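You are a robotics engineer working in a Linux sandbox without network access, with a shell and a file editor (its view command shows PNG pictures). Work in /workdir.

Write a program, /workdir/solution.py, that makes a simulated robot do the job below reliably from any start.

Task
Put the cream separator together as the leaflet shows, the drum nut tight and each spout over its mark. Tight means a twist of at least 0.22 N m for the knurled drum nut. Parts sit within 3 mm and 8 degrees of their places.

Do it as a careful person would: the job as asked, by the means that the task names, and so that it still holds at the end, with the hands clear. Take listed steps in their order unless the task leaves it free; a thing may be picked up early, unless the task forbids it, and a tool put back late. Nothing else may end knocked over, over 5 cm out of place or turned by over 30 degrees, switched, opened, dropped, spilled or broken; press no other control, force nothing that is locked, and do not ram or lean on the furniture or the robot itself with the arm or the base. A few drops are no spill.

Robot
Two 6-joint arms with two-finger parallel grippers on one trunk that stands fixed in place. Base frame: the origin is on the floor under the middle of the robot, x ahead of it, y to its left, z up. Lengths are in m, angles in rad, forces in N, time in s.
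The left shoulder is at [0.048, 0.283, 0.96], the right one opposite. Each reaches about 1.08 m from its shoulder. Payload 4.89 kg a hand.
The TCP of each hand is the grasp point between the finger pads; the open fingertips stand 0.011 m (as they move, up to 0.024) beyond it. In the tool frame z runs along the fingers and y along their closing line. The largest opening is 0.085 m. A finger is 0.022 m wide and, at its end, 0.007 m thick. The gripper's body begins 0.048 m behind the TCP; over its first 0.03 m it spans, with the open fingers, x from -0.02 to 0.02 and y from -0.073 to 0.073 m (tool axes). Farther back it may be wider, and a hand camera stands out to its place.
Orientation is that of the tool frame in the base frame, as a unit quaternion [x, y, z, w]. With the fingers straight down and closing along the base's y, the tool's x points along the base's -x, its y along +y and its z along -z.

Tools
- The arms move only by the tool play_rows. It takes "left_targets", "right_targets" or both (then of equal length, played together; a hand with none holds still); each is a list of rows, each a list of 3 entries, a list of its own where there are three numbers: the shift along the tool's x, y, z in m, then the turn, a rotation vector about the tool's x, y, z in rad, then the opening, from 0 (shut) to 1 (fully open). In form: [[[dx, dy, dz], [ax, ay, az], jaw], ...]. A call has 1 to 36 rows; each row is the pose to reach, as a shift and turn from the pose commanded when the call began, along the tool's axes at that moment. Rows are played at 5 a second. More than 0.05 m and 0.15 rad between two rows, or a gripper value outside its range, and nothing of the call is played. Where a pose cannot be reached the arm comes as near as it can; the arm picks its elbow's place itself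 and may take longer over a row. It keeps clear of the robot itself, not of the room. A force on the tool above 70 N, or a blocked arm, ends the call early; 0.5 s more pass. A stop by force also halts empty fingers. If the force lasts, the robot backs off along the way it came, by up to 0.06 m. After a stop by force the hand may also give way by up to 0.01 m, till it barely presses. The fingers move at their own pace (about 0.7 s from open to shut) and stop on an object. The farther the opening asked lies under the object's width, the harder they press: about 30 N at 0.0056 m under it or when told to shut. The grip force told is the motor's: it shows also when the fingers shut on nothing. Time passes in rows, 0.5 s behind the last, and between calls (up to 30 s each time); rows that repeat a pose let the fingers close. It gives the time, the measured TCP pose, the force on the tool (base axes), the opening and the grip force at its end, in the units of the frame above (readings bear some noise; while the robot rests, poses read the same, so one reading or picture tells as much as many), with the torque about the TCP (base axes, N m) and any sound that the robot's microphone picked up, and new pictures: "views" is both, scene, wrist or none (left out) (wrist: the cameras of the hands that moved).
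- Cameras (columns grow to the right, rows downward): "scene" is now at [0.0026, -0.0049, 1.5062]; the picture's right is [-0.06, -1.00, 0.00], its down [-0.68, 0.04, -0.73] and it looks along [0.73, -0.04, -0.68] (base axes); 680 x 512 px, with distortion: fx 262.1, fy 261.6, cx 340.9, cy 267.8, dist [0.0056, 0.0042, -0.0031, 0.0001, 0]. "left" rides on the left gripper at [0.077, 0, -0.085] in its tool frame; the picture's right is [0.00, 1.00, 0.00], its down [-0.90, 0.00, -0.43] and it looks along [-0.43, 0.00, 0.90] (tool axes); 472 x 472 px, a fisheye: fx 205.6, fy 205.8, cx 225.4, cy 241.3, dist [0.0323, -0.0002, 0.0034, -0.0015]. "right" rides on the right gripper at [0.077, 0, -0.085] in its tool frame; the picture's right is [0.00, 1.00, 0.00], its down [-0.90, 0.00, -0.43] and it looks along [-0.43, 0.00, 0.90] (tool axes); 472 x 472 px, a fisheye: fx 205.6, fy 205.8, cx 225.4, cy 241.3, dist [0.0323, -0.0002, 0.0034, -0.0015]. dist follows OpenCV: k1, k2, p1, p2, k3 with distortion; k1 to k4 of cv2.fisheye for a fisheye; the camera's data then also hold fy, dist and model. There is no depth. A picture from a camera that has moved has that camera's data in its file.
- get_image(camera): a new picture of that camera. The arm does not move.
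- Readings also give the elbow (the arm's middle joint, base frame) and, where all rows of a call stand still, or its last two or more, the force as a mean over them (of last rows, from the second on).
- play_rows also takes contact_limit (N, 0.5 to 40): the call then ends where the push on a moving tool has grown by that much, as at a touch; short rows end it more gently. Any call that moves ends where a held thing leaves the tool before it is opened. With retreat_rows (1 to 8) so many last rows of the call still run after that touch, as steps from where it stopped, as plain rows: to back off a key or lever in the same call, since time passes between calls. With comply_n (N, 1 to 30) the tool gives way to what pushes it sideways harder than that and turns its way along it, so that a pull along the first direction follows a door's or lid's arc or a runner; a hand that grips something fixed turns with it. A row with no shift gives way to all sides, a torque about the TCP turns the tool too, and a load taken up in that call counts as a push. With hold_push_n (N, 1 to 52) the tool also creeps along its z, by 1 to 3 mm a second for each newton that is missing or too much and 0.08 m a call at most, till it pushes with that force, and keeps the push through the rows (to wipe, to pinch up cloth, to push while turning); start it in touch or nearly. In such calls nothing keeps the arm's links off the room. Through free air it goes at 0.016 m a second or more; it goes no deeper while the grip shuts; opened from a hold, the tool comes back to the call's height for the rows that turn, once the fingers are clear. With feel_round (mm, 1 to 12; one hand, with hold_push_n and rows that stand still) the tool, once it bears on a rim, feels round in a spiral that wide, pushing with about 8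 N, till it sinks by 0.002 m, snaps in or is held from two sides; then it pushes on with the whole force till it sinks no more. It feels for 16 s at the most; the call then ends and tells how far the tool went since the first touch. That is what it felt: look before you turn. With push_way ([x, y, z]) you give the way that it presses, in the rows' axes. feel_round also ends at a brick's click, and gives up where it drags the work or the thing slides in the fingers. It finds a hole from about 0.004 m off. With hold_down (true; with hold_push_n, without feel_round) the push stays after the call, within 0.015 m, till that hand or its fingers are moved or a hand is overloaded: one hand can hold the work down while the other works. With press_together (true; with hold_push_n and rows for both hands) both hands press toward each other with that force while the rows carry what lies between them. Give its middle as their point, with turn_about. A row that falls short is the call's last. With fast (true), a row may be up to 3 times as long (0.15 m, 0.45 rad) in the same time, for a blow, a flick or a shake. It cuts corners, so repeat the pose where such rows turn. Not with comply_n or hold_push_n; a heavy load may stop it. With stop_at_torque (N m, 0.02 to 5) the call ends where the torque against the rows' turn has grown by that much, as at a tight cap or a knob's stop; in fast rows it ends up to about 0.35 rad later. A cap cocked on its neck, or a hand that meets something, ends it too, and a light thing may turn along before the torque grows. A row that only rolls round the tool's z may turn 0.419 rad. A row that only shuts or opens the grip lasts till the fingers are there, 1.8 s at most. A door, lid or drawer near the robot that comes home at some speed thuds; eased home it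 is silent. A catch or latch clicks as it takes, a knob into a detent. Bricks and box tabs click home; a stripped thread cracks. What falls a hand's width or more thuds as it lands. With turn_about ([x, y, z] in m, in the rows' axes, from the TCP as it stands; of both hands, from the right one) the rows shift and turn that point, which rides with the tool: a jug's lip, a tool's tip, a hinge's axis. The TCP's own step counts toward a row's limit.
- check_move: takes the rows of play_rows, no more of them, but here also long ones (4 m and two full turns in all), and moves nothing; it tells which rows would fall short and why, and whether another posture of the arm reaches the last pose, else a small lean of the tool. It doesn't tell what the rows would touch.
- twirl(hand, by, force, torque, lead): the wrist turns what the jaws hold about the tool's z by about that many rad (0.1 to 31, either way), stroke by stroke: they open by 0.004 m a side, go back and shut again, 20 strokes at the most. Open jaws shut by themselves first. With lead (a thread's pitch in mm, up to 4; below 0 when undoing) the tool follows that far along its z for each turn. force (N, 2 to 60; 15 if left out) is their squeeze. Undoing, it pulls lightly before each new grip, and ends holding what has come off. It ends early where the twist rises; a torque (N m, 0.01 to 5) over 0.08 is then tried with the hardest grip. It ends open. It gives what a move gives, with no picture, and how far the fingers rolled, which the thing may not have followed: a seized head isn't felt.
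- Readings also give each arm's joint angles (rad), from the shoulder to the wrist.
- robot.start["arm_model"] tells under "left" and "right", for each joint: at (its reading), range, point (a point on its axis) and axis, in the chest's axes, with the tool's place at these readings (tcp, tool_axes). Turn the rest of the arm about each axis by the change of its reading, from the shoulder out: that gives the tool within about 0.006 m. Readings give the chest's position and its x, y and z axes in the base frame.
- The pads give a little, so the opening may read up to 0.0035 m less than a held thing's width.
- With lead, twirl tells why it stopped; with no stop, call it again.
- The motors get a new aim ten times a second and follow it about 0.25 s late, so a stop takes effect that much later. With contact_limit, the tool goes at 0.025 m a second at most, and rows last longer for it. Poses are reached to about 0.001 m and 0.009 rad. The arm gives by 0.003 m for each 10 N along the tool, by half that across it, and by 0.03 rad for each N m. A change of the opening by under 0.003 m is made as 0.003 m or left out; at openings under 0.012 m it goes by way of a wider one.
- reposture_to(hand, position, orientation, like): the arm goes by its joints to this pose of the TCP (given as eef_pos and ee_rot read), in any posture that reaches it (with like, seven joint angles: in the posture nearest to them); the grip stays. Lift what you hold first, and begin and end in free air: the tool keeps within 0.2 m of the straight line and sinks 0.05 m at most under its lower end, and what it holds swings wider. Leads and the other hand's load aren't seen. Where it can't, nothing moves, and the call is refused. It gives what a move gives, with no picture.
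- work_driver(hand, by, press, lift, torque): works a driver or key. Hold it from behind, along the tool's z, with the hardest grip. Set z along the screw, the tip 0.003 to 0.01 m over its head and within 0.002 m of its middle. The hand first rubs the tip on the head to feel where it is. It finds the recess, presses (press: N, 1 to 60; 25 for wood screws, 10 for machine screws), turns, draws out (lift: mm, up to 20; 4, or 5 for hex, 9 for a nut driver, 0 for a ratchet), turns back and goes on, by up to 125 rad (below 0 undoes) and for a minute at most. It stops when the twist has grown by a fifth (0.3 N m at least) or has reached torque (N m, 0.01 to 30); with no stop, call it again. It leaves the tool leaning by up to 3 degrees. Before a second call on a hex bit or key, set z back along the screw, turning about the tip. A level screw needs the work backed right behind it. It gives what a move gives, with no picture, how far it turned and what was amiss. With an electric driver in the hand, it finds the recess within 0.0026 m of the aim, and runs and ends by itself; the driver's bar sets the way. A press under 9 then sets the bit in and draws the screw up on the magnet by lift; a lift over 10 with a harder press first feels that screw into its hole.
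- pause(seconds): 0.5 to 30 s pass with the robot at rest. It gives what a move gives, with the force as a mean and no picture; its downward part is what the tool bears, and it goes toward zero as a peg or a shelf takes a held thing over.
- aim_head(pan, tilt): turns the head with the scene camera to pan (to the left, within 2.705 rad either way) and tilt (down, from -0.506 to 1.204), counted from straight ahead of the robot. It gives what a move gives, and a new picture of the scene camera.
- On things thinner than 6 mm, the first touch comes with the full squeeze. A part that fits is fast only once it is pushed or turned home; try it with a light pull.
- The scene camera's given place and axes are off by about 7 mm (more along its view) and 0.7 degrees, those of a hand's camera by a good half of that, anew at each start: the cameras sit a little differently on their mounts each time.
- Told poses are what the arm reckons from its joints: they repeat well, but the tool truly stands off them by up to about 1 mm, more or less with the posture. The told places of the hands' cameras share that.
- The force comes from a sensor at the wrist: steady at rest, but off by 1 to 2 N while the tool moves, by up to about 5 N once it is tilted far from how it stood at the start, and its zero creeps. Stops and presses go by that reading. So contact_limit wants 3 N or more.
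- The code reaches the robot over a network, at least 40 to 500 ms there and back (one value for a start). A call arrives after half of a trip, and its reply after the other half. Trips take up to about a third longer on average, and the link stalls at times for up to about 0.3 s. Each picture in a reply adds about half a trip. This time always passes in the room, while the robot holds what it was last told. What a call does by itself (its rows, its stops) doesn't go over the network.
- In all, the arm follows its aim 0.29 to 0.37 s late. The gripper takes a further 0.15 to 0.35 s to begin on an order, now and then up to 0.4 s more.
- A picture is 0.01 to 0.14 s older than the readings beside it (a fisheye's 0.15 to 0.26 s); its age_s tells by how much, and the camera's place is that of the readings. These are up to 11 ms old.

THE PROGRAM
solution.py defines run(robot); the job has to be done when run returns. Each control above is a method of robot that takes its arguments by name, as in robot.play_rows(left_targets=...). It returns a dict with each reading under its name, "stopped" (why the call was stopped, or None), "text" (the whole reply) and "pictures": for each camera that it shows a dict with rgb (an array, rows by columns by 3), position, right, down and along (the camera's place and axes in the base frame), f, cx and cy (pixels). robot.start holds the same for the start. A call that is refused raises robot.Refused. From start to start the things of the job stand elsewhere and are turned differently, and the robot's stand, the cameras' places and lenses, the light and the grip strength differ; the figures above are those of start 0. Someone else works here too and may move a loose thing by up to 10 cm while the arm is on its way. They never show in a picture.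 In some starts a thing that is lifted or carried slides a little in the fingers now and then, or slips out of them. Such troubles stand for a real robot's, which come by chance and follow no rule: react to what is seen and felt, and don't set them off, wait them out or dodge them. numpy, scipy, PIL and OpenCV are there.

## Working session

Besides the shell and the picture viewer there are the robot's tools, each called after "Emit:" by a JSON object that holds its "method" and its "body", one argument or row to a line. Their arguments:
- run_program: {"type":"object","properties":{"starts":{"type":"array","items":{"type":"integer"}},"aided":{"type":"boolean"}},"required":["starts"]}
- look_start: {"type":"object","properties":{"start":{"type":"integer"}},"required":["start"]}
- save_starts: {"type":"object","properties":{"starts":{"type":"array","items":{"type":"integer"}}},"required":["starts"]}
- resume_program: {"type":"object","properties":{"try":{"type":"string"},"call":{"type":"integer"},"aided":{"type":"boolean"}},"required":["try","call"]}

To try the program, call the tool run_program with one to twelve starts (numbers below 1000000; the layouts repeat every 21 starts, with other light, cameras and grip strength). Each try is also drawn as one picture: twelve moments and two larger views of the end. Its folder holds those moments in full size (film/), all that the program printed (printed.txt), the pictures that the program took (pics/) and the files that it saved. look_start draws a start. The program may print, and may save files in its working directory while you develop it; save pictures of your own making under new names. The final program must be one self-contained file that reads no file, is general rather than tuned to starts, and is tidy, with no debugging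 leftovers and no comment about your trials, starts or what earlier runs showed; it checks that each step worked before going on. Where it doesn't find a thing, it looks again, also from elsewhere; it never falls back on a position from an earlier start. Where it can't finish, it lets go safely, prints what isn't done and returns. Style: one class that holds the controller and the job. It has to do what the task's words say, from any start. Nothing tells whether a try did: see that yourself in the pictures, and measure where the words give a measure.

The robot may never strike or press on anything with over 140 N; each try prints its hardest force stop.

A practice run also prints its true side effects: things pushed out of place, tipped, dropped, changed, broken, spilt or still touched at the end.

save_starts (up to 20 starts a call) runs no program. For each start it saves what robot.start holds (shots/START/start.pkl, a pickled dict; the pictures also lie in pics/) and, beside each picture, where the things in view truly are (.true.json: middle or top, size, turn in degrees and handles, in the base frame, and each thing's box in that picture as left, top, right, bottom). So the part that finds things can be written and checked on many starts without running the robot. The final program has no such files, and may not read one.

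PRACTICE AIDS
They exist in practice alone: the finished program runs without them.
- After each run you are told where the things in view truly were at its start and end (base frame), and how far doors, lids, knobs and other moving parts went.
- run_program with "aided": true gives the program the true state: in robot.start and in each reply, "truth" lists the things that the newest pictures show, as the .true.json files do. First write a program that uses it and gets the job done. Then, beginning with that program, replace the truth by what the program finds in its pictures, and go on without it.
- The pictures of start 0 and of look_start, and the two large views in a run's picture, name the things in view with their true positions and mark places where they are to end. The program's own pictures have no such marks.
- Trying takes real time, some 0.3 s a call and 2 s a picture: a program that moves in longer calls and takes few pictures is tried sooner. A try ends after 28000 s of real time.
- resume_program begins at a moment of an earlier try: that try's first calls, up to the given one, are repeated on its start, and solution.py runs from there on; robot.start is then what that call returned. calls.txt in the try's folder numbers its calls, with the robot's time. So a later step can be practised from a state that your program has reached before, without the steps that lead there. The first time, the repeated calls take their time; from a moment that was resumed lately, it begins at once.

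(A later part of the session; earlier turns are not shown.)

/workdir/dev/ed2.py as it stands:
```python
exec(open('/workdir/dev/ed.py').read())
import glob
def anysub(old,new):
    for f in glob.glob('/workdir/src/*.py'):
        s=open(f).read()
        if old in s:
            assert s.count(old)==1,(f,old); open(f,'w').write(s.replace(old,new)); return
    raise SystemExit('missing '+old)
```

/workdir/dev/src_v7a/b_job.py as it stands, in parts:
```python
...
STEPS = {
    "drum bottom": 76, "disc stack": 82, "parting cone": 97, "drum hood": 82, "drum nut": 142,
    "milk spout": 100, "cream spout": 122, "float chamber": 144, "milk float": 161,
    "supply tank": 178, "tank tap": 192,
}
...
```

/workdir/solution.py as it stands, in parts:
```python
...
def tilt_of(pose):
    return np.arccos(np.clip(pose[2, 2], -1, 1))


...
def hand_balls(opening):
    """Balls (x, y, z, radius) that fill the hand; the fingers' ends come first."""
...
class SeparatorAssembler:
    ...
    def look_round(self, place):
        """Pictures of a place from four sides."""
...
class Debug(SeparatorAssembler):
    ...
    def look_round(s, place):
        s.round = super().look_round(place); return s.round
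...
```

Emit:
{"method": "run_program", "body": {
  "starts": [0,1,2,3,4,6,7,9,12,14,16,19],
  "aided": true
}}

```text
start 0: the program ran to its end; ended at 1648 s after 693 calls; force stops 0; side effects: none; picture: runs/035_start0/film.png
truly, at the start (base frame, m): drum bottom middle [0.929, 0.132, 0.779], turned -19.0 degrees; disc stack middle [0.759, 0.311, 0.764], turned -93.0 degrees; parting cone middle [0.653, 0.379, 0.758], turned 26.0 degrees; drum hood middle [0.731, 0.171, 0.77], turned -83.0 degrees; milk spout middle [0.672, -0.231, 0.754], turned 3.0 degrees; cream spout middle [0.971, 0.342, 0.754], turned -63.0 degrees; float chamber middle [0.855, -0.197, 0.76], turned 97.0 degrees; milk float middle [0.808, 0.419, 0.752], turned -101.0 degrees; supply tank middle [0.961, -0.466, 0.781], turned 110.0 degrees; tank tap middle [0.73, -0.507, 0.785], turned -147.0 degrees; knurled drum nut middle [0.804, 0.528, 0.747], turned -7.0 degrees; tap holder middle [0.695, -0.39, 0.756], turned -90.0 degrees
truly, at the end (base frame, m): milk spout middle [0.775, 0.026, 0.854], turned -137.0 degrees; cream spout middle [0.776, -0.027, 0.876], turned -41.0 degrees; float chamber middle [0.8, 0.0, 0.904], turned 113.0 degrees; milk float middle [0.8, 0.0, 0.913], turned -110.0 degrees; supply tank middle [0.801, 0.0, 0.959], turned 158.0 degrees; tank tap middle [0.8, 0.001, 0.977], turned -107.0 degrees; tap holder middle [0.695, -0.39, 0.756], turned -90.0 degrees
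Trying again: the drum bottom was dropped.
Trying again: the drum hood was dropped.
Trying again: the drum nut was dropped.
Trying again: the milk spout slipped out of the fingers.
Trying again: the milk spout was dropped.
Trying again: the cream spout was dropped.
Trying again: the float chamber was dropped.
Trying again: the milk float was dropped.
Trying again: the supply tank slipped out of the fingers.
seated 11 calls 693 time 1647.8 real 1898

start 1: the program ran to its end; ended at 1706 s after 656 calls; force stops 0; side effects: none; picture: runs/035_start1/film.png
truly, at the start (base frame, m): drum bottom middle [0.753, 0.2, 0.779], turned 4.0 degrees; disc stack middle [0.703, 0.082, 0.764], turned -127.0 degrees; parting cone middle [0.658, 0.498, 0.758], turned 126.0 degrees; drum hood middle [0.936, 0.073, 0.77], turned 162.0 degrees; milk spout middle [0.647, -0.167, 0.754], turned -42.0 degrees; cream spout middle [1.012, 0.281, 0.754], turned -107.0 degrees; float chamber middle [0.846, -0.244, 0.76], turned -7.0 degrees; milk float middle [0.79, 0.464, 0.752], turned 11.0 degrees; supply tank middle [0.901, -0.455, 0.781], turned 66.0 degrees; tank tap middle [0.631, -0.344, 0.785], turned -63.0 degrees; knurled drum nut middle [0.623, 0.275, 0.747], turned 108.0 degrees
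truly, at the end (base frame, m): milk spout middle [0.778, 0.029, 0.854], turned -143.0 degrees; cream spout middle [0.777, -0.028, 0.876], turned -40.0 degrees; float chamber middle [0.8, 0.0, 0.904], turned 13.0 degrees; milk float middle [0.8, 0.0, 0.913], turned -70.0 degrees; supply tank middle [0.8, 0.0, 0.959], turned 106.0 degrees; tank tap middle [0.8, 0.0, 0.977], turned -55.0 degrees; tap holder middle [0.695, -0.39, 0.756], turned -90.0 degrees
Trying again: the drum nut was dropped.
Trying again: the drum nut sticks on its thread.
Trying again: the milk spout was dropped.
Trying again: the cream spout was dropped.
Trying again: the milk float was dropped.
Trying again: the tank tap was dropped.
Trying again: the tank tap does not seem to sit in its place.
seated 11 calls 656 time 1705.8 real 2080

start 2: the program ran to its end; ended at 1328 s after 555 calls; force stops 0; side effects: none; picture: runs/035_start2/film.png
truly, at the start (base frame, m): drum bottom middle [0.655, 0.0, 0.779], turned 84.0 degrees; disc stack middle [0.738, 0.194, 0.764], turned 133.0 degrees; parting cone middle [0.772, 0.326, 0.758], turned -76.0 degrees; drum hood middle [0.941, 0.017, 0.77], turned 25.0 degrees; milk spout middle [0.667, -0.215, 0.754], turned 31.0 degrees; cream spout middle [0.992, 0.319, 0.754], turned 83.0 degrees; float chamber middle [0.865, -0.144, 0.76], turned -94.0 degrees; milk float middle [0.632, 0.411, 0.752], turned -119.0 degrees; supply tank middle [0.931, -0.373, 0.781], turned -113.0 degrees; tank tap middle [0.748, -0.536, 0.785], turned -91.0 degrees; knurled drum nut middle [0.834, 0.502, 0.747], turned 77.0 degrees; tap holder middle [0.695, -0.39, 0.756], turned -90.0 degrees
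truly, at the end (base frame, m): milk spout middle [0.777, 0.027, 0.854], turned -140.0 degrees; cream spout middle [0.777, -0.028, 0.876], turned -39.0 degrees; float chamber middle [0.8, 0.0, 0.904], turned -84.0 degrees; milk float middle [0.799, 0.0, 0.913], turned 141.0 degrees; supply tank middle [0.8, 0.0, 0.959], turned -76.0 degrees; tank tap middle [0.8, 0.0, 0.977], turned -25.0 degrees; tap holder middle [0.695, -0.39, 0.756], turned -90.0 degrees
Trying again: the drum hood was dropped.
Trying again: the drum nut was dropped.
Trying again: the cream spout was dropped.
Trying again: the supply tank was dropped.
Trying again: the tank tap was dropped.
seated 11 calls 555 time 1327.9 real 1602

start 3: the program ran to its end; ended at 16654 s after 5797 calls; force stops 0; side effects: cs hood on the floor; picture: runs/035_start3/film.png
truly, at the start (base frame, m): drum bottom middle [0.836, 0.144, 0.779], turned 70.0 degrees; disc stack middle [0.975, 0.091, 0.764], turned -38.0 degrees; parting cone middle [0.701, 0.41, 0.758], turned -84.0 degrees; drum hood middle [0.654, -0.008, 0.77], turned 109.0 degrees; milk spout middle [0.716, -0.236, 0.754], turned -109.0 degrees; cream spout middle [1.044, 0.327, 0.754], turned -18.0 degrees; float chamber middle [0.933, -0.176, 0.76], turned -122.0 degrees; milk float middle [0.87, 0.522, 0.752], turned 148.0 degrees; supply tank middle [0.86, -0.471, 0.781], turned -108.0 degrees; tank tap middle [0.948, -0.312, 0.785], turned 41.0 degrees; knurled drum nut middle [0.856, 0.317, 0.747], turned 21.0 degrees; tap holder middle [0.695, -0.39, 0.756], turned -90.0 degrees
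truly, at the end (base frame, m): drum bottom middle [0.8, 0.0, 0.855], turned 96.0 degrees; disc stack middle [0.8, 0.0, 0.846], turned -38.0 degrees; parting cone middle [0.801, 0.0, 0.855], turned -124.0 degrees; drum hood middle [0.333, 0.171, 0.03], turned 171.0 degrees; milk spout middle [0.716, -0.236, 0.754], turned -109.0 degrees; cream spout middle [1.044, 0.327, 0.754], turned -18.0 degrees; float chamber middle [0.933, -0.176, 0.76], turned -122.0 degrees; milk float middle [0.87, 0.522, 0.752], turned 148.0 degrees; supply tank middle [0.86, -0.471, 0.781], turned -108.0 degrees; tank tap middle [0.948, -0.312, 0.785], turned 41.0 degrees; knurled drum nut middle [0.856, 0.317, 0.747], turned 21.0 degrees; tap holder middle [0.695, -0.39, 0.756], turned -90.0 degrees
Trying again: the drum hood was dropped.
Trying again: there is no way to take hold of the drum hood.
Trying again: there is no way to take hold of the drum hood.
Trying again: there is no way to take hold of the drum hood.
Trying again: there is no way to take hold of the drum hood.
Trying again: there is no way to take hold of the drum hood.
Trying again: there is no way to take hold of the drum hood.
Trying again: there is no way to take hold of the drum hood.
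Trying again: there is no way to take hold of the drum hood.
Trying again: there is no way to take hold of the drum hood.
Trying again: there is no way to take hold of the drum hood.
Trying again: there is no way to take hold of the drum hood.
Trying again: there is no way to take hold of the drum hood.
Trying again: there is no way to take hold of the drum hood.
Trying again: there is no way to take hold of the drum hood.
Trying again: there is no way to take hold of the drum hood.
Trying again: there is no way to take hold of the drum hood.
Trying again: there is no way to take hold of the drum hood.
Trying again: there is no way to take hold of the drum hood.
Trying again: there is no way to take hold of the drum hood.
Trying again: there is no way to take hold of the drum hood.
Trying again: there is no way to take hold of the drum hood.
Trying again: there is no way to take hold of the drum hood.
Trying again: there is no way to take hold of the drum hood.
Trying again: there is no way to take hold of the drum hood.
Trying again: there is no way to take hold of the drum hood.
Trying again: there is no way to take hold of the drum hood.
Trying again: there is no way to take hold of the drum hood.
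Trying again: there is no way to take hold of the drum hood.
Trying again: there is no way to take hold of the drum hood.
Trying again: there is no way to take hold of the drum hood.
Trying again: there is no way to take hold of the drum hood.
Stopped: the drum hood could not be seated.
Not in place: drum hood, drum nut, milk spout, cream spout, float chamber, milk float, supply tank, tank tap
seated 3 calls 5797 time 16653.6 real 15166

start 4: the program ran to its end; ended at 1220 s after 534 calls; force stops 0; side effects: none; picture: runs/035_start4/film.png
truly, at the start (base frame, m): drum bottom middle [0.953, -0.057, 0.779], turned -24.0 degrees; disc stack middle [0.804, 0.156, 0.764], turned 84.0 degrees; parting cone middle [0.648, 0.327, 0.758], turned -32.0 degrees; drum hood middle [0.641, -0.061, 0.77], turned 108.0 degrees; milk spout middle [0.695, -0.303, 0.754], turned -38.0 degrees; cream spout middle [1.023, 0.126, 0.754], turned 108.0 degrees; float chamber middle [0.949, -0.292, 0.76], turned 96.0 degrees; milk float middle [0.751, 0.059, 0.752], turned 137.0 degrees; supply tank middle [0.862, -0.568, 0.781], turned 117.0 degrees; tank tap middle [0.974, -0.397, 0.785], turned 42.0 degrees; knurled drum nut middle [0.854, 0.338, 0.747], turned -42.0 degrees; tap holder middle [0.695, -0.49, 0.756], turned -90.0 degrees
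truly, at the end (base frame, m): milk spout middle [0.777, -0.072, 0.854], turned -140.0 degrees; cream spout middle [0.777, -0.126, 0.876], turned -40.0 degrees; float chamber middle [0.8, -0.099, 0.904], turned 105.0 degrees; milk float middle [0.801, -0.1, 0.913], turned 117.0 degrees; supply tank middle [0.8, -0.1, 0.959], turned 148.0 degrees; tank tap middle [0.8, -0.1, 0.977], turned 12.0 degrees; tap holder middle [0.695, -0.49, 0.756], turned -90.0 degrees
Trying again: the drum nut was dropped.
Trying again: the cream spout was dropped.
Trying again: the float chamber was dropped.
seated 11 calls 534 time 1219.9 real 1482

start 6: the program ran to its end; ended at 1634 s after 611 calls; force stops 0; side effects: none; picture: runs/035_start6/film.png
truly, at the start (base frame, m): drum bottom middle [0.662, 0.189, 0.779], turned 83.0 degrees; disc stack middle [0.661, -0.028, 0.764], turned -99.0 degrees; parting cone middle [0.67, 0.402, 0.758], turned -14.0 degrees; drum hood middle [0.778, 0.132, 0.77], turned 6.0 degrees; milk spout middle [0.7, -0.22, 0.754], turned 5.0 degrees; cream spout middle [0.927, 0.274, 0.754], turned -171.0 degrees; float chamber middle [0.862, -0.289, 0.76], turned -90.0 degrees; milk float middle [0.981, 0.087, 0.752], turned -81.0 degrees; supply tank middle [0.869, -0.533, 0.781], turned 162.0 degrees; tank tap middle [0.611, -0.356, 0.75], turned -155.0 degrees; knurled drum nut middle [1.057, 0.152, 0.747], turned 172.0 degrees; tap holder middle [0.663, -0.404, 0.756], turned -119.0 degrees
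truly, at the end (base frame, m): drum bottom middle [0.8, -0.05, 0.855], turned 86.0 degrees; disc stack middle [0.8, -0.05, 0.846], turned -99.0 degrees; parting cone middle [0.206, 0.064, 0.064], turned -50.0 degrees; drum hood middle [0.778, 0.132, 0.77], turned 6.0 degrees; milk spout middle [0.7, -0.22, 0.754], turned 5.0 degrees; cream spout middle [0.927, 0.274, 0.754], turned -171.0 degrees; float chamber middle [0.862, -0.289, 0.76], turned -90.0 degrees; milk float middle [0.981, 0.087, 0.752], turned -81.0 degrees; supply tank middle [0.869, -0.533, 0.781], turned 162.0 degrees; tank tap middle [0.611, -0.356, 0.75], turned -155.0 degrees; knurled drum nut middle [1.057, 0.152, 0.747], turned 172.0 degrees; tap holder middle [0.663, -0.404, 0.756], turned -119.0 degrees
Trying again: the drum bottom was dropped.
Trying again: the parting cone was dropped.
Stopped: the parting cone is lost.
Not in place: parting cone, drum hood, drum nut, milk spout, cream spout, float chamber, milk float, supply tank, tank tap
seated 2 calls 611 time 1634.0 real 2059

start 7: the program ran to its end; ended at 1422 s after 600 calls; force stops 0; side effects: none; picture: runs/035_start7/film.png
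truly, at the start (base frame, m): drum bottom middle [0.809, 0.175, 0.779], turned 6.0 degrees; disc stack middle [0.68, 0.162, 0.764], turned -176.0 degrees; parting cone middle [0.68, 0.43, 0.758], turned 56.0 degrees; drum hood middle [0.65, 0.032, 0.77], turned -78.0 degrees; milk spout middle [0.704, -0.223, 0.754], turned 92.0 degrees; cream spout middle [0.959, 0.172, 0.754], turned 180.0 degrees; float chamber middle [0.911, -0.157, 0.76], turned -97.0 degrees; milk float middle [0.866, 0.472, 0.752], turned -164.0 degrees; supply tank middle [0.89, -0.469, 0.781], turned -153.0 degrees; tank tap middle [0.705, -0.485, 0.785], turned 60.0 degrees; knurled drum nut middle [0.619, 0.297, 0.747], turned 136.0 degrees; tap holder middle [0.695, -0.39, 0.756], turned -90.0 degrees
truly, at the end (base frame, m): milk spout middle [0.777, 0.028, 0.854], turned -140.0 degrees; cream spout middle [0.778, -0.028, 0.876], turned -39.0 degrees; float chamber middle [0.8, 0.0, 0.904], turned -119.0 degrees; milk float middle [0.8, 0.0, 0.913], turned 166.0 degrees; supply tank middle [0.8, 0.0, 0.959], turned -120.0 degrees; tank tap middle [0.8, 0.0, 0.977], turned 100.0 degrees; tap holder middle [0.695, -0.39, 0.756], turned -90.0 degrees
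Trying again: the drum bottom was dropped.
Trying again: the disc stack was dropped.
Trying again: the drum hood was dropped.
Trying again: the drum hood slipped out of the fingers.
Trying again: the drum nut slipped out of the fingers.
Trying again: the float chamber was dropped.
Trying again: the supply tank was dropped.
seated 11 calls 600 time 1422.2 real 1667

start 9: the program ran to its end; ended at 2909 s after 1086 calls; force stops 0; side effects: none; picture: runs/035_start9/film.png
truly, at the start (base frame, m): drum bottom middle [0.708, 0.2, 0.779], turned 155.0 degrees; disc stack middle [0.855, 0.229, 0.764], turned 97.0 degrees; parting cone middle [0.827, 0.524, 0.758], turned 133.0 degrees; drum hood middle [0.858, 0.119, 0.77], turned 94.0 degrees; milk spout middle [0.696, -0.033, 0.754], turned 176.0 degrees; cream spout middle [1.103, 0.292, 0.754], turned 107.0 degrees; float chamber middle [0.711, -0.255, 0.76], turned -11.0 degrees; milk float middle [0.839, 0.333, 0.752], turned 60.0 degrees; supply tank middle [0.961, -0.344, 0.781], turned 105.0 degrees; tank tap middle [0.809, -0.424, 0.785], turned 31.0 degrees; knurled drum nut middle [0.762, 0.349, 0.747], turned -36.0 degrees
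truly, at the end (base frame, m): milk spout middle [0.827, 0.028, 0.854], turned -140.0 degrees; cream spout middle [0.827, -0.027, 0.876], turned -40.0 degrees; float chamber middle [0.85, -0.001, 0.904], turned -48.0 degrees; supply tank middle [0.851, 0.0, 0.959], turned 132.0 degrees; tank tap middle [0.851, 0.0, 0.977], turned 65.0 degrees; tap holder middle [0.745, -0.39, 0.756], turned -90.0 degrees
Trying again: the drum bottom was dropped.
Trying again: the drum hood was dropped.
Trying again: the milk spout slipped out of the fingers.
Trying again: the milk spout was dropped.
Trying again: the float chamber was dropped.
Trying again: the float chamber slipped out of the fingers.
Trying again: the tank tap was dropped.
Trying again: the tank tap is not where it was.
Trying again: the tank tap does not seem to sit in its place.
seated 11 calls 1086 time 2909.2 real 2960

start 12: the program ran to its end; ended at 1058 s after 397 calls; force stops 0; side effects: none; picture: runs/035_start12/film.png
truly, at the start (base frame, m): drum bottom middle [0.701, 0.154, 0.779], turned 112.0 degrees; disc stack middle [0.731, 0.336, 0.764], turned 167.0 degrees; parting cone middle [0.635, 0.297, 0.758], turned -89.0 degrees; drum hood middle [0.644, 0.013, 0.77], turned -148.0 degrees; milk spout middle [0.656, -0.224, 0.754], turned -56.0 degrees; cream spout middle [0.968, 0.216, 0.754], turned 147.0 degrees; float chamber middle [0.933, -0.156, 0.76], turned 96.0 degrees; milk float middle [0.717, 0.477, 0.752], turned 173.0 degrees; supply tank middle [0.905, -0.374, 0.781], turned -20.0 degrees; tank tap middle [0.821, -0.189, 0.785], turned -123.0 degrees; knurled drum nut middle [0.644, 0.397, 0.747], turned 61.0 degrees; tap holder middle [0.695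, -0.39, 0.756], turned -90.0 degrees
truly, at the end (base frame, m): milk spout middle [0.778, 0.029, 0.854], turned -141.0 degrees; cream spout middle [0.777, -0.027, 0.876], turned -40.0 degrees; float chamber middle [0.8, 0.0, 0.904], turned 116.0 degrees; milk float middle [0.8, 0.0, 0.913], turned 93.0 degrees; supply tank middle [0.8, 0.0, 0.959], turned -2.0 degrees; tank tap middle [0.799, 0.0, 0.977], turned -103.0 degrees; tap holder middle [0.695, -0.39, 0.756], turned -90.0 degrees
Trying again: the drum nut was dropped.
seated 11 calls 397 time 1057.9 real 1305

start 14: the program ran to its end; ended at 1251 s after 538 calls; force stops 0; side effects: none; picture: runs/035_start14/film.png
truly, at the start (base frame, m): drum bottom middle [0.67, 0.146, 0.779], turned -42.0 degrees; disc stack middle [0.877, 0.384, 0.764], turned -97.0 degrees; parting cone middle [0.7, 0.395, 0.758], turned -81.0 degrees; drum hood middle [0.903, 0.11, 0.77], turned -63.0 degrees; milk spout middle [0.67, -0.156, 0.754], turned -62.0 degrees; cream spout middle [1.028, 0.303, 0.754], turned 174.0 degrees; float chamber middle [0.92, -0.159, 0.76], turned 0.0 degrees; milk float middle [0.795, 0.205, 0.752], turned 90.0 degrees; supply tank middle [0.871, -0.472, 0.781], turned 62.0 degrees; tank tap middle [0.819, -0.301, 0.785], turned 46.0 degrees; knurled drum nut middle [0.882, 0.527, 0.747], turned 40.0 degrees; tap holder middle [0.695, -0.39, 0.756], turned -90.0 degrees
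truly, at the end (base frame, m): milk spout middle [0.777, 0.027, 0.854], turned -140.0 degrees; cream spout middle [0.777, -0.027, 0.876], turned -41.0 degrees; float chamber middle [0.8, 0.0, 0.904], turned -36.0 degrees; milk float middle [0.8, -0.001, 0.913], turned -20.0 degrees; supply tank middle [0.8, 0.0, 0.959], turned 111.0 degrees; tank tap middle [0.8, -0.001, 0.977], turned 66.0 degrees; tap holder middle [0.695, -0.39, 0.756], turned -90.0 degrees
Trying again: the drum bottom was dropped.
Trying again: the milk spout was dropped.
Trying again: the float chamber was dropped.
Trying again: the supply tank was dropped.
seated 11 calls 538 time 1250.5 real 1524

start 16: the program ran to its end; ended at 1380 s after 546 calls; force stops 0; side effects: none; picture: runs/035_start16/film.png
truly, at the start (base frame, m): drum bottom middle [0.643, 0.111, 0.779], turned 90.0 degrees; disc stack middle [0.919, 0.19, 0.764], turned -77.0 degrees; parting cone middle [0.768, 0.402, 0.758], turned -23.0 degrees; drum hood middle [0.763, 0.211, 0.77], turned 67.0 degrees; milk spout middle [0.672, -0.148, 0.754], turned -4.0 degrees; cream spout middle [1.051, 0.419, 0.754], turned 81.0 degrees; float chamber middle [0.905, -0.085, 0.76], turned -73.0 degrees; milk float middle [0.883, 0.417, 0.752], turned 44.0 degrees; supply tank middle [0.883, -0.416, 0.781], turned -81.0 degrees; tank tap middle [0.816, -0.198, 0.785], turned -149.0 degrees; knurled drum nut middle [0.679, 0.376, 0.747], turned 108.0 degrees; tap holder middle [0.695, -0.34, 0.756], turned -90.0 degrees
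truly, at the end (base frame, m): milk spout middle [0.777, 0.078, 0.854], turned -140.0 degrees; cream spout middle [0.777, 0.023, 0.876], turned -40.0 degrees; float chamber middle [0.802, 0.05, 0.904], turned -63.0 degrees; supply tank middle [0.801, 0.05, 0.959], turned 2.0 degrees; tank tap middle [0.8, 0.05, 0.977], turned 145.0 degrees; tap holder middle [0.695, -0.34, 0.756], turned -90.0 degrees
Trying again: the drum bottom was dropped.
Trying again: the supply tank was dropped.
Trying again: the tank tap is not where it was.
seated 11 calls 546 time 1379.4 real 1616

start 19: the program ran to its end; ended at 1215 s after 434 calls; force stops 0; side effects: none; picture: runs/035_start19/film.png
truly, at the start (base frame, m): drum bottom middle [0.704, 0.268, 0.779], turned -168.0 degrees; disc stack middle [0.808, 0.589, 0.764], turned -96.0 degrees; parting cone middle [0.694, 0.63, 0.758], turned 10.0 degrees; drum hood middle [0.888, 0.199, 0.77], turned 162.0 degrees; milk spout middle [0.669, -0.061, 0.754], turned -7.0 degrees; cream spout middle [0.98, 0.346, 0.754], turned 85.0 degrees; float chamber middle [0.856, -0.089, 0.76], turned 138.0 degrees; milk float middle [0.603, 0.334, 0.752], turned 78.0 degrees; supply tank middle [0.876, -0.323, 0.781], turned 52.0 degrees; tank tap middle [0.721, -0.214, 0.785], turned 141.0 degrees; knurled drum nut middle [0.68, 0.391, 0.747], turned -130.0 degrees; tap holder middle [0.695, -0.29, 0.756], turned -90.0 degrees
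truly, at the end (base frame, m): milk spout middle [0.777, 0.127, 0.854], turned -140.0 degrees; cream spout middle [0.777, 0.072, 0.876], turned -41.0 degrees; float chamber middle [0.8, 0.1, 0.904], turned 148.0 degrees; milk float middle [0.8, 0.1, 0.913], turned 68.0 degrees; supply tank middle [0.8, 0.1, 0.959], turned 83.0 degrees; tank tap middle [0.799, 0.1, 0.977], turned 171.0 degrees
Trying again: the drum nut was dropped.
Trying again: the cream spout slipped out of the fingers.
seated 11 calls 434 time 1215.0 real 1452
```

```bash
cd /workdir && python dev/sum.py 035 3 6 9 1 | cut -c1-600; grep "locate\|FOUND" runs/035_start3/trace.txt | cut -c1-150 | head -24
```

```text
035_start1 seated 11 easy 2
  #147 drum nut r92 z128: <.69 -38,116,0/0 ok> l0w36l0^0 !sticks on its thread <.63 -1,0,146/0 ok> l0w36l0^0 OK
  #236 milk spout r225 z63: <.61 -26,-222,25/23 T-30,-220,-20/23> r0w22l0^23 OK
  #522 tank tap r199 z106: <.43 -91,-212,5/85 T-60,-182,-8/84> r2w11l88^3 <.48 -96,-191,6/84 T-52,-193,-10/84> put r0w26l64^21 !does not seem to sit in <.62 1,0,193/0 ok> OK
035_start3 seated 3 easy 0
  #121 drum hood r13 z174: <.05 104,-148,62/42 T-466,170,-740/0> <.14 291,-71,55/129 T-466,170,-740/0> <.18 234,22,36/53 T-466,170,-740/0> <.07 242,682,42/112 T-466,170,-740/0> <.04 255,675,43/117 T-466,170,-740/0> PUSH !there is no way to take <.17 303,26,45/118 T-466,170,-740/0> <.18 242,-50,38/70 T-466,170,-740/0> <.13 302,-63,44/116 T-466,170,-740/0> <.04 128,-156,76/88 T-466,170,-740/0> <.09 351,668,48/121 T-466,170,-740/0> <.02 336,737,46/117 T-466,170,-740/0> PUSH !there is no way to take <.12 297,-226,45/11 LOST
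035_start6 seated 2 easy 1
  #185 parting cone r14 z176: <.00 -167,-109,53/127 T-594,114,-694/0> <.00 -205,-293,50/67 T-594,114,-694/0> <.00 -271,78,34/122 T-594,114,-694/0> <.00 94,-371,36/140 T-594,114,-694/0> <.00 -46,-229,31/119 T-594,114,-694/0> <.00 -296,312,34/118 T-594,114,-694/0> <.00 -277,391,33/121 T-594,114,-694/0> !is not to be seen <.00 -257,376,32/121 T-594,114,-694/0> <.00 -210,-272,42/65 T-594,114,-694/0> <.00 -328,159,32/120 T-594,114,-694/0> <.00 -168,-114,54/129 T-594,114,-694/0> <.00 226,-70,33/123 T-594,114,-694/0> <.00 LOST
035_start9 seated 12 easy 4
  #395 float chamber r61 z178: <.09 30,-206,41/180 T35,-220,0/180> <.59 35,-220,40/180 T35,-220,0/180> r1w4l136^44 <.46 -13,-144,41/180 T-13,-144,0/180> put r0w22l0^0 OK
  #736 tank tap r158 z172: <.17 1,-162,5/72 T20,-122,-13/84> <.07 34,-98,6/84 T20,-122,-13/84> <.13 3,-161,5/51 T20,-122,-13/84> <.23 2,-161,6/55 T20,-122,-13/84> <.01 275,-297,90/178 T20,-122,-13/84> <.01 180,561,8/83 T20,-122,-13/84> r0w26l72^22 !is not where it was <.17 2,-163,7/85 T20,-122,-13/84> <.11 32,-97,6/86 T20,-122,-13/84> <.03 3,-160,3/56 T20,-122,-13/84> <.13 2,-161,4/52 T20,-122,-13/84> <.01 180,560,6/ OK
#136 t=288   locate drum hood 0.05 [ 103.6 -147.7   62. ] tilt 41.9 yaw -50 true [-466.4  170.5 -740. ] tilt 0 yaw 81.0 33.9s
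#163 t=359   locate drum hood 0.14 [290.8 -70.8  54.8] tilt 129.2 yaw -23 true [-466.4  170.5 -740. ] tilt 0 yaw 81.0 32.1s
#176 t=399   locate drum hood 0.18 [233.5  21.6  35.9] tilt 53.4 yaw -23 true [-466.4  170.5 -740. ] tilt 0 yaw 81.0 50.1s
#202 t=461   locate drum hood 0.07 [242.1 682.1  41.9] tilt 112.2 yaw 86 true [-466.4  170.5 -740. ] tilt 0 yaw 81.0 31.8s
#215 t=502   locate drum hood 0.04 [255.  675.4  43.1] tilt 117.0 yaw 106 true [-466.4  170.5 -740. ] tilt 0 yaw 81.0 36.5s
#215 t=502 FOUND drum hood [233.5  21.6  35.9] tilt 53.4 yaw -2 true [-466.4  170.5 -740. ] tilt 0 yaw 81.0
#230 t=550   locate drum hood 0.17 [302.6  26.2  44.7] tilt 117.5 yaw -11 true [-466.4  170.5 -740. ] tilt 0 yaw 81.0 33.8s
#256 t=617   locate drum hood 0.18 [242.3 -50.5  38.2] tilt 69.6 yaw 4 true [-466.4  170.5 -740. ] tilt 0 yaw 81.0 32.5s
#269 t=658   locate drum hood 0.13 [301.6 -63.1  43.7] tilt 115.5 yaw -5 true [-466.4  170.5 -740. ] tilt 0 yaw 81.0 39.2s
#282 t=699   locate drum hood 0.04 [ 127.7 -156.4   76.3] tilt 88.3 yaw 154 true [-466.4  170.5 -740. ] tilt 0 yaw 81.0 40.0s
#309 t=768   locate drum hood 0.09 [351.2 667.5  48. ] tilt 120.8 yaw 101 true [-466.4  170.5 -740. ] tilt 0 yaw 81.0 32.7s
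#322 t=809   locate drum hood 0.02 [335.5 736.8  45.6] tilt 117.0 yaw 94 true [-466.4  170.5 -740. ] tilt 0 yaw 81.0 43.3s
#322 t=809 FOUND drum hood [242.3 -50.5  38.2] tilt 69.6 yaw -1 true [-466.4  170.5 -740. ] tilt 0 yaw 81.0
#337 t=856   locate drum hood 0.12 [ 297.3 -226.4   45. ] tilt 113.2 yaw -9 true [-466.4  170.5 -740. ] tilt 0 yaw 81.0 37.7s
#364 t=929   locate drum hood 0.16 [243.    5.2  40.3] tilt 70.4 yaw -1 true [-466.4  170.5 -740. ] tilt 0 yaw 81.0 35.1s
#377 t=970   locate drum hood 0.13 [300.7 -57.6  44.5] tilt 117.1 yaw -25 true [-466.4  170.5 -740. ] tilt 0 yaw 81.0 40.2s
#390 t=1011   locate drum hood 0.06 [ 103.4 -142.9   62.2] tilt 42.5 yaw -7 true [-466.4  170.5 -740. ] tilt 0 yaw 81.0 48.7s
#417 t=1081   locate drum hood 0.08 [346.2 667.4  48.1] tilt 121.8 yaw 90 true [-466.4  170.5 -740. ] tilt 0 yaw 81.0 34.2s
#430 t=1122   locate drum hood 0.03 [237.4 677.7  43.6] tilt 116.5 yaw 97 true [-466.4  170.5 -740. ] tilt 0 yaw 81.0 42.1s
#455 t=1188   locate drum hood 0.07 [ 241.8 -104.6   40. ] tilt 72.3 yaw -8 true [-466.4  170.5 -740. ] tilt 0 yaw 81.0 34.0s
#468 t=1230   locate drum hood 0.15 [ 294.  -261.    47.2] tilt 120.3 yaw 1 true [-466.4  170.5 -740. ] tilt 0 yaw 81.0 46.8s
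#483 t=1276   locate drum hood 0.07 [ 225.7 -214.4   40.7] tilt 55.1 yaw -15 true [-466.4  170.5 -740. ] tilt 0 yaw 81.0 46.7s
#510 t=1350   locate drum hood 0.09 [299.3 -70.9  46. ] tilt 117.1 yaw -18 true [-466.4  170.5 -740. ] tilt 0 yaw 81.0 37.0s
#523 t=1392   locate drum hood 0.04 [ 230.9 -670.9   45.5] tilt 117.0 yaw -97 true [-466.4  170.5 -740. ] tilt 0 yaw 81.0 51.1s
```

```bash
cd /workdir && awk '/drum nut/{f=1} f&&/PLAN milk spout/{exit} f' runs/035_start1/trace.txt | grep -v "sight\|jaw" | cut -c1-250 | tail -32; echo; grep "locate tank tap\|FOUND tank\|FAILED the tank" runs/035_start9/trace.txt | cut -c1-130
```

```text
#148 t=284 RECOVER the drum nut was dropped
#150 t=288 FIND AGAIN drum nut [0.8 0.  0.9]
#162 t=313   locate drum nut 0.69 [-38.1 116.3   0. ] tilt 0.0 yaw -156 true [-37.6 116.3   0. ] tilt 0 yaw 0.0 32.5s
#162 t=313 FOUND drum nut [-38.1 116.3   0. ] tilt 0.0 yaw -156 true [-37.6 116.3   0. ] tilt 0 yaw 0.0
#162 t=313 PLAN drum nut left value 1.03 detour 0 w 36 lean 0 world 0   [-38.1 116.3   0. ] tilt 0.0 yaw -156 1.3s
#170 t=338   guarded False off goal [-0.3  0.2  0.8] F [-1.   0.8  2. ]
#174 t=342   load drum nut 0.72 0.59 0.59 kept at [-37.9 115.5  24.7] tilt 0.2 yaw -156 true [-37.6 116.3  25. ] tilt 0 yaw 0.0
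#176 t=346   load drum nut 0.72 0.49 0.49 kept at [ -0.7  -0.5 166.4] tilt 0.3 yaw -120 true [ -0.6   0.3 166. ] tilt 0 yaw 36.0
#180 t=350   load drum nut 0.72 0.45 0.45 kept at [ -0.6   0.1 160.5] tilt 0.1 yaw -120 true [ -0.6   0.3 160. ] tilt 0 yaw 36.0
#181 t=352   weight 0.4 [ -0.4   0.3 186.4] tilt 179.7 yaw -180
#183 t=355   guarded True off goal [ 0.3 -0.1 15.6] F [0.3 0.1 0. ]
#186 t=363   weight 4.5 [ -0.5   0.1 180.1] tilt 179.6 yaw 66
   #188 twirl  ['fingers rolled: 16.755', 'strokes: 6']
#188 t=433   twirl {'by': 20, 'torque': 0.33, 'lead': 1.7} None [ -0.4   0.2 175.3] tilt 179.6 yaw 6 T [30.  0. 20.]
   #189 twirl  ['fingers rolled: 15.708', 'strokes: 6']
#189 t=499   twirl {'by': 20, 'torque': 0.33, 'lead': 1.7} None [ -0.9   0.2 173.8] tilt 179.4 yaw 6 T [ 70. -20.  30.]
   #190 twirl  ['fingers rolled: 3.7', 'strokes: 4', 'stopped: the twist at the wrist rose to the torque asked for']
#190 t=536   twirl {'by': 20, 'torque': 0.33, 'lead': 1.7} the twist at the wrist rose to the torque asked for [ -0.5   0.1 173.3] tilt 179.3 yaw 144 T [50. 50. 20.]
   #191 twirl  ['fingers rolled: -12.409', 'strokes: 6']
#191 t=602   twirl {'by': -15, 'lead': -1.7} None [ -0.6   0.3 178. ] tilt 179.9 yaw -36 T [100.  90.  10.]
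#191 t=602 FAILED the drum nut sticks on its thread
#191 t=602   check drum nut edge 0.04 share 0.86 fit 0.08 [  0.8  -2.    1.2 -44.5  -3.2   0. ] true [ -0.6   0.3 160. ] tilt 0 yaw 36.0
#191 t=602 RECOVER the drum nut sticks on its thread
#193 t=607 FIND AGAIN drum nut [0.8 0.  0.9]
#206 t=638   locate drum nut 0.63 [ -0.6   0.1 145.5] tilt 0.3 yaw 0 true [ -0.6   0.3 145. ] tilt 0 yaw 7.0 41.5s
#206 t=638 FOUND drum nut [ -0.6   0.1 145.5] tilt 0.3 yaw 169 true [ -0.6   0.3 145. ] tilt 0 yaw 7.0
#206 t=638 PLAN drum nut left value 0.94 detour 0 w 36 lean 0 world 0   [ -0.8   0.2 145.5] tilt 0.0 yaw 0 2.0s
#214 t=662   guarded False off goal [ 0.  -0.3 -0.1] F [ 1.2 -0.5 -0.5]
   #217 twirl  ['fingers rolled: 11.222', 'strokes: 6', 'stopped: the twist at the wrist rose to the torque asked for']
#217 t=718   twirl {'by': 20, 'torque': 0.33, 'lead': 1.7} the twist at the wrist rose to the torque asked for [ -1.   -0.1 168.8] tilt 179.1 yaw 63 T [120.  30.  20.]
#220 t=721 SEATED drum nut true [ -0.6   0.3 142. ] tilt 0 yaw 27.0
#220 t=721   check drum nut edge 0.66 share 0.87 fit 0.68 [-0.6 -0.8 -1.  26.3  7.7  2.2] true [ -0.6   0.3 142. ] tilt 0 yaw 27.0

#737 t=1924 FAILED the tank tap was dropped
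#751 t=1955   locate tank tap 0.17 [   1.4 -162.2    4.9] tilt 72.2 yaw 65 true [  20.  -121.6  -13. ] tilt 84 yaw 61.0 28.6s
#777 t=2026   locate tank tap 0.07 [ 33.5 -98.2   5.5] tilt 84.5 yaw -117 true [  20.  -121.6  -13. ] tilt 84 yaw 61.0 27.7s
#790 t=2069   locate tank tap 0.13 [   2.8 -160.7    5.2] tilt 50.9 yaw 83 true [  20.  -121.6  -13. ] tilt 84 yaw 61.0 38.2s
#803 t=2112   locate tank tap 0.23 [   1.8 -160.8    6.5] tilt 55.0 yaw 81 true [  20.  -121.6  -13. ] tilt 84 yaw 61.0 37.0s
#829 t=2180   locate tank tap 0.01 [ 274.7 -296.8   90.5] tilt 178.0 yaw -167 true [  20.  -121.6  -13. ] tilt 84 yaw 61.0 27.0s
#842 t=2221   locate tank tap 0.01 [179.7 560.9   7.5] tilt 82.7 yaw 122 true [  20.  -121.6  -13. ] tilt 84 yaw 61.0 35.2s
#842 t=2221 FOUND tank tap [   1.8 -160.8    6.5] tilt 55.0 yaw 69 true [  20.  -121.6  -13. ] tilt 84 yaw 61.0
#858 t=2275 FAILED the tank tap is not where it was
#873 t=2312   locate tank tap 0.17 [   2.  -162.7    6.6] tilt 84.8 yaw 56 true [  20.  -121.6  -13. ] tilt 84 yaw 61.0 29.6s
#899 t=2380   locate tank tap 0.11 [ 32.1 -97.4   5.7] tilt 86.3 yaw -126 true [  20.  -121.6  -13. ] tilt 84 yaw 61.0 28.8s
#912 t=2425   locate tank tap 0.03 [   2.8 -160.4    2.9] tilt 55.9 yaw 96 true [  20.  -121.6  -13. ] tilt 84 yaw 61.0 37.1s
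#925 t=2466   locate tank tap 0.13 [   2.  -160.8    4.4] tilt 52.1 yaw 82 true [  20.  -121.6  -13. ] tilt 84 yaw 61.0 36.1s
#952 t=2537   locate tank tap 0.01 [180.3 559.9   6.4] tilt 81.0 yaw 100 true [  20.  -121.6  -13. ] tilt 84 yaw 61.0 31.6s
#965 t=2581   locate tank tap 0.02 [ 238.  -299.2    4.8] tilt 51.7 yaw -1 true [  20.  -121.6  -13. ] tilt 84 yaw 61.0 40.8s
#965 t=2581 FOUND tank tap [   2.  -162.7    6.6] tilt 84.8 yaw 66 true [  20.  -121.6  -13. ] tilt 84 yaw 61.0
#1009 t=2697   locate tank tap 0.45 [ -55.2 -188.9    5.1] tilt 84.8 yaw -5 true [ -10.  -189.6  -13. ] tilt 85 yaw -6.0 32.4s
#1009 t=2697 FOUND tank tap [ -55.2 -188.9    5.1] tilt 84.8 yaw -1 true [ -10.  -189.6  -13. ] tilt 85 yaw -6.0
#1045 t=2793 FAILED the tank tap does not seem to sit in its place
#1059 t=2826   locate tank tap 0.55 [  1.7   0.3 192.8] tilt 0.8 yaw -108 true [  1.    0.4 192. ] tilt 0 yaw -25.0 30.0s
#1059 t=2826 FOUND tank tap [  1.7   0.3 192.8] tilt 0.8 yaw 176 true [  1.    0.4 192. ] tilt 0 yaw -25.0
```

```bash
cd /workdir && grep -h "found" runs/035_start*/trace.txt | cut -c1-80 && cat > dev/x.py <<'EOF'
exec(open('dev/ed2.py').read())
anysub('''SPARE_ATTEMPTS = 24
''','''# How many attempts may go wrong in all, and how often one part is searched for at a place.
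SPARE_ATTEMPTS, SEARCH_LIMIT = 24, 24
''')
anysub('''        self.failed_grips = []
        self.nut_axis''','''        self.failed_grips = []
        self.searches = 0
        self.nut_axis''')
anysub('''        model, views = self.models[name], self.look_round(place)
''','''        model, views = self.models[name], self.look_round(place)
        self.searches += 1
''')
anysub('''        self.poses[name], self.refuted, self.failed_grips = seat, [], []
''','''        self.poses[name], self.refuted, self.failed_grips, self.searches = seat, [], [], 0
''')
anysub('''            if len(self.seated) == len(STEPS):
                return
''','''            if len(self.seated) == len(STEPS):
                return
            if self.searches > SEARCH_LIMIT:
                break
''')
anysub('''        askew = max(tilt_of(pose), abs(turn))
        return np.hypot(*offset[:2]) < 0.003 and offset[2] < slack and askew < 0.09
''','''        straight = tilt_of(pose) < 0.09 and abs(turn) < 0.07
        return np.hypot(*offset[:2]) < 0.003 and offset[2] < slack and straight
''')
anysub('''f"the {name} is caught"''','''f"the {name} does not lift freely"''')
anysub('''                    seats=abs(degrees) <= hold.seating, shallow=hold.depth < 6,
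                    handicap=0.5 * (hold.radial or yaw == np.pi) + (hold.depth < 6)))''','''                    seats=abs(degrees) <= hold.seating, shallow=shallow,
                    handicap=0.5 * (hold.radial or yaw == np.pi) + shallow))''')
anysub('''        balls = hand_balls(opening)
        for yaw in (np.pi / 2''','''        balls, shallow = hand_balls(opening), hold.depth < 6
        for yaw in (np.pi / 2''')
anysub('''    """The merit of gripping at the tool poses, coming in along the fingers and lifting."""
''','''    """The merit of gripping at the tool poses, coming in along the fingers and lifting.

    A shallow grip is meant for tight places, so it needs no gap to spare.
    """
''')
EOF
python dev/x.py && sed -i 's/^# How many attempts may go wrong in all, and how often one part is searched for at a place.$/# How many attempts may go wrong in all, and how many places are searched within one step./' src/b_job.py && dev/build.sh final && awk 'length>100{print FILENAME": "FNR}' solution.py; python -m pyflakes solution.py 2>&1 | head; grep -n "open(\|truth\|pickle\|start [0-9]" solution.py; diff dev/solution_v6.py solution.py | grep -c '^[<>]'; grep -h INSPECT runs/035_start*/trace.txt | python -c "
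import sys,re
v=[abs(float(x)) for l in sys.stdin for x in re.findall(r'spout \d\.\d\d (-?\d+\.\d)',l)]
import collections; print(sorted(collections.Counter(v).items()))"
```

```text
#40 t=84 found 22.2s missing []
#40 t=86 found 25.8s missing []
#40 t=92 found 28.0s missing []
#40 t=81 found 28.8s missing []
#40 t=88 found 25.3s missing []
#40 t=99 found 28.4s missing []
#40 t=84 found 21.6s missing []
#40 t=88 found 22.0s missing []
#40 t=80 found 21.4s missing []
#40 t=86 found 22.8s missing ['tank tap']
#40 t=83 found 21.7s missing []
#40 t=92 found 25.2s missing []
1886 solution.py
python3.13: No module named pyflakes
107
[(0.0, 81), (0.7, 14), (0.8, 48), (1.5, 6), (2.2, 2), (3.0, 17)]
```

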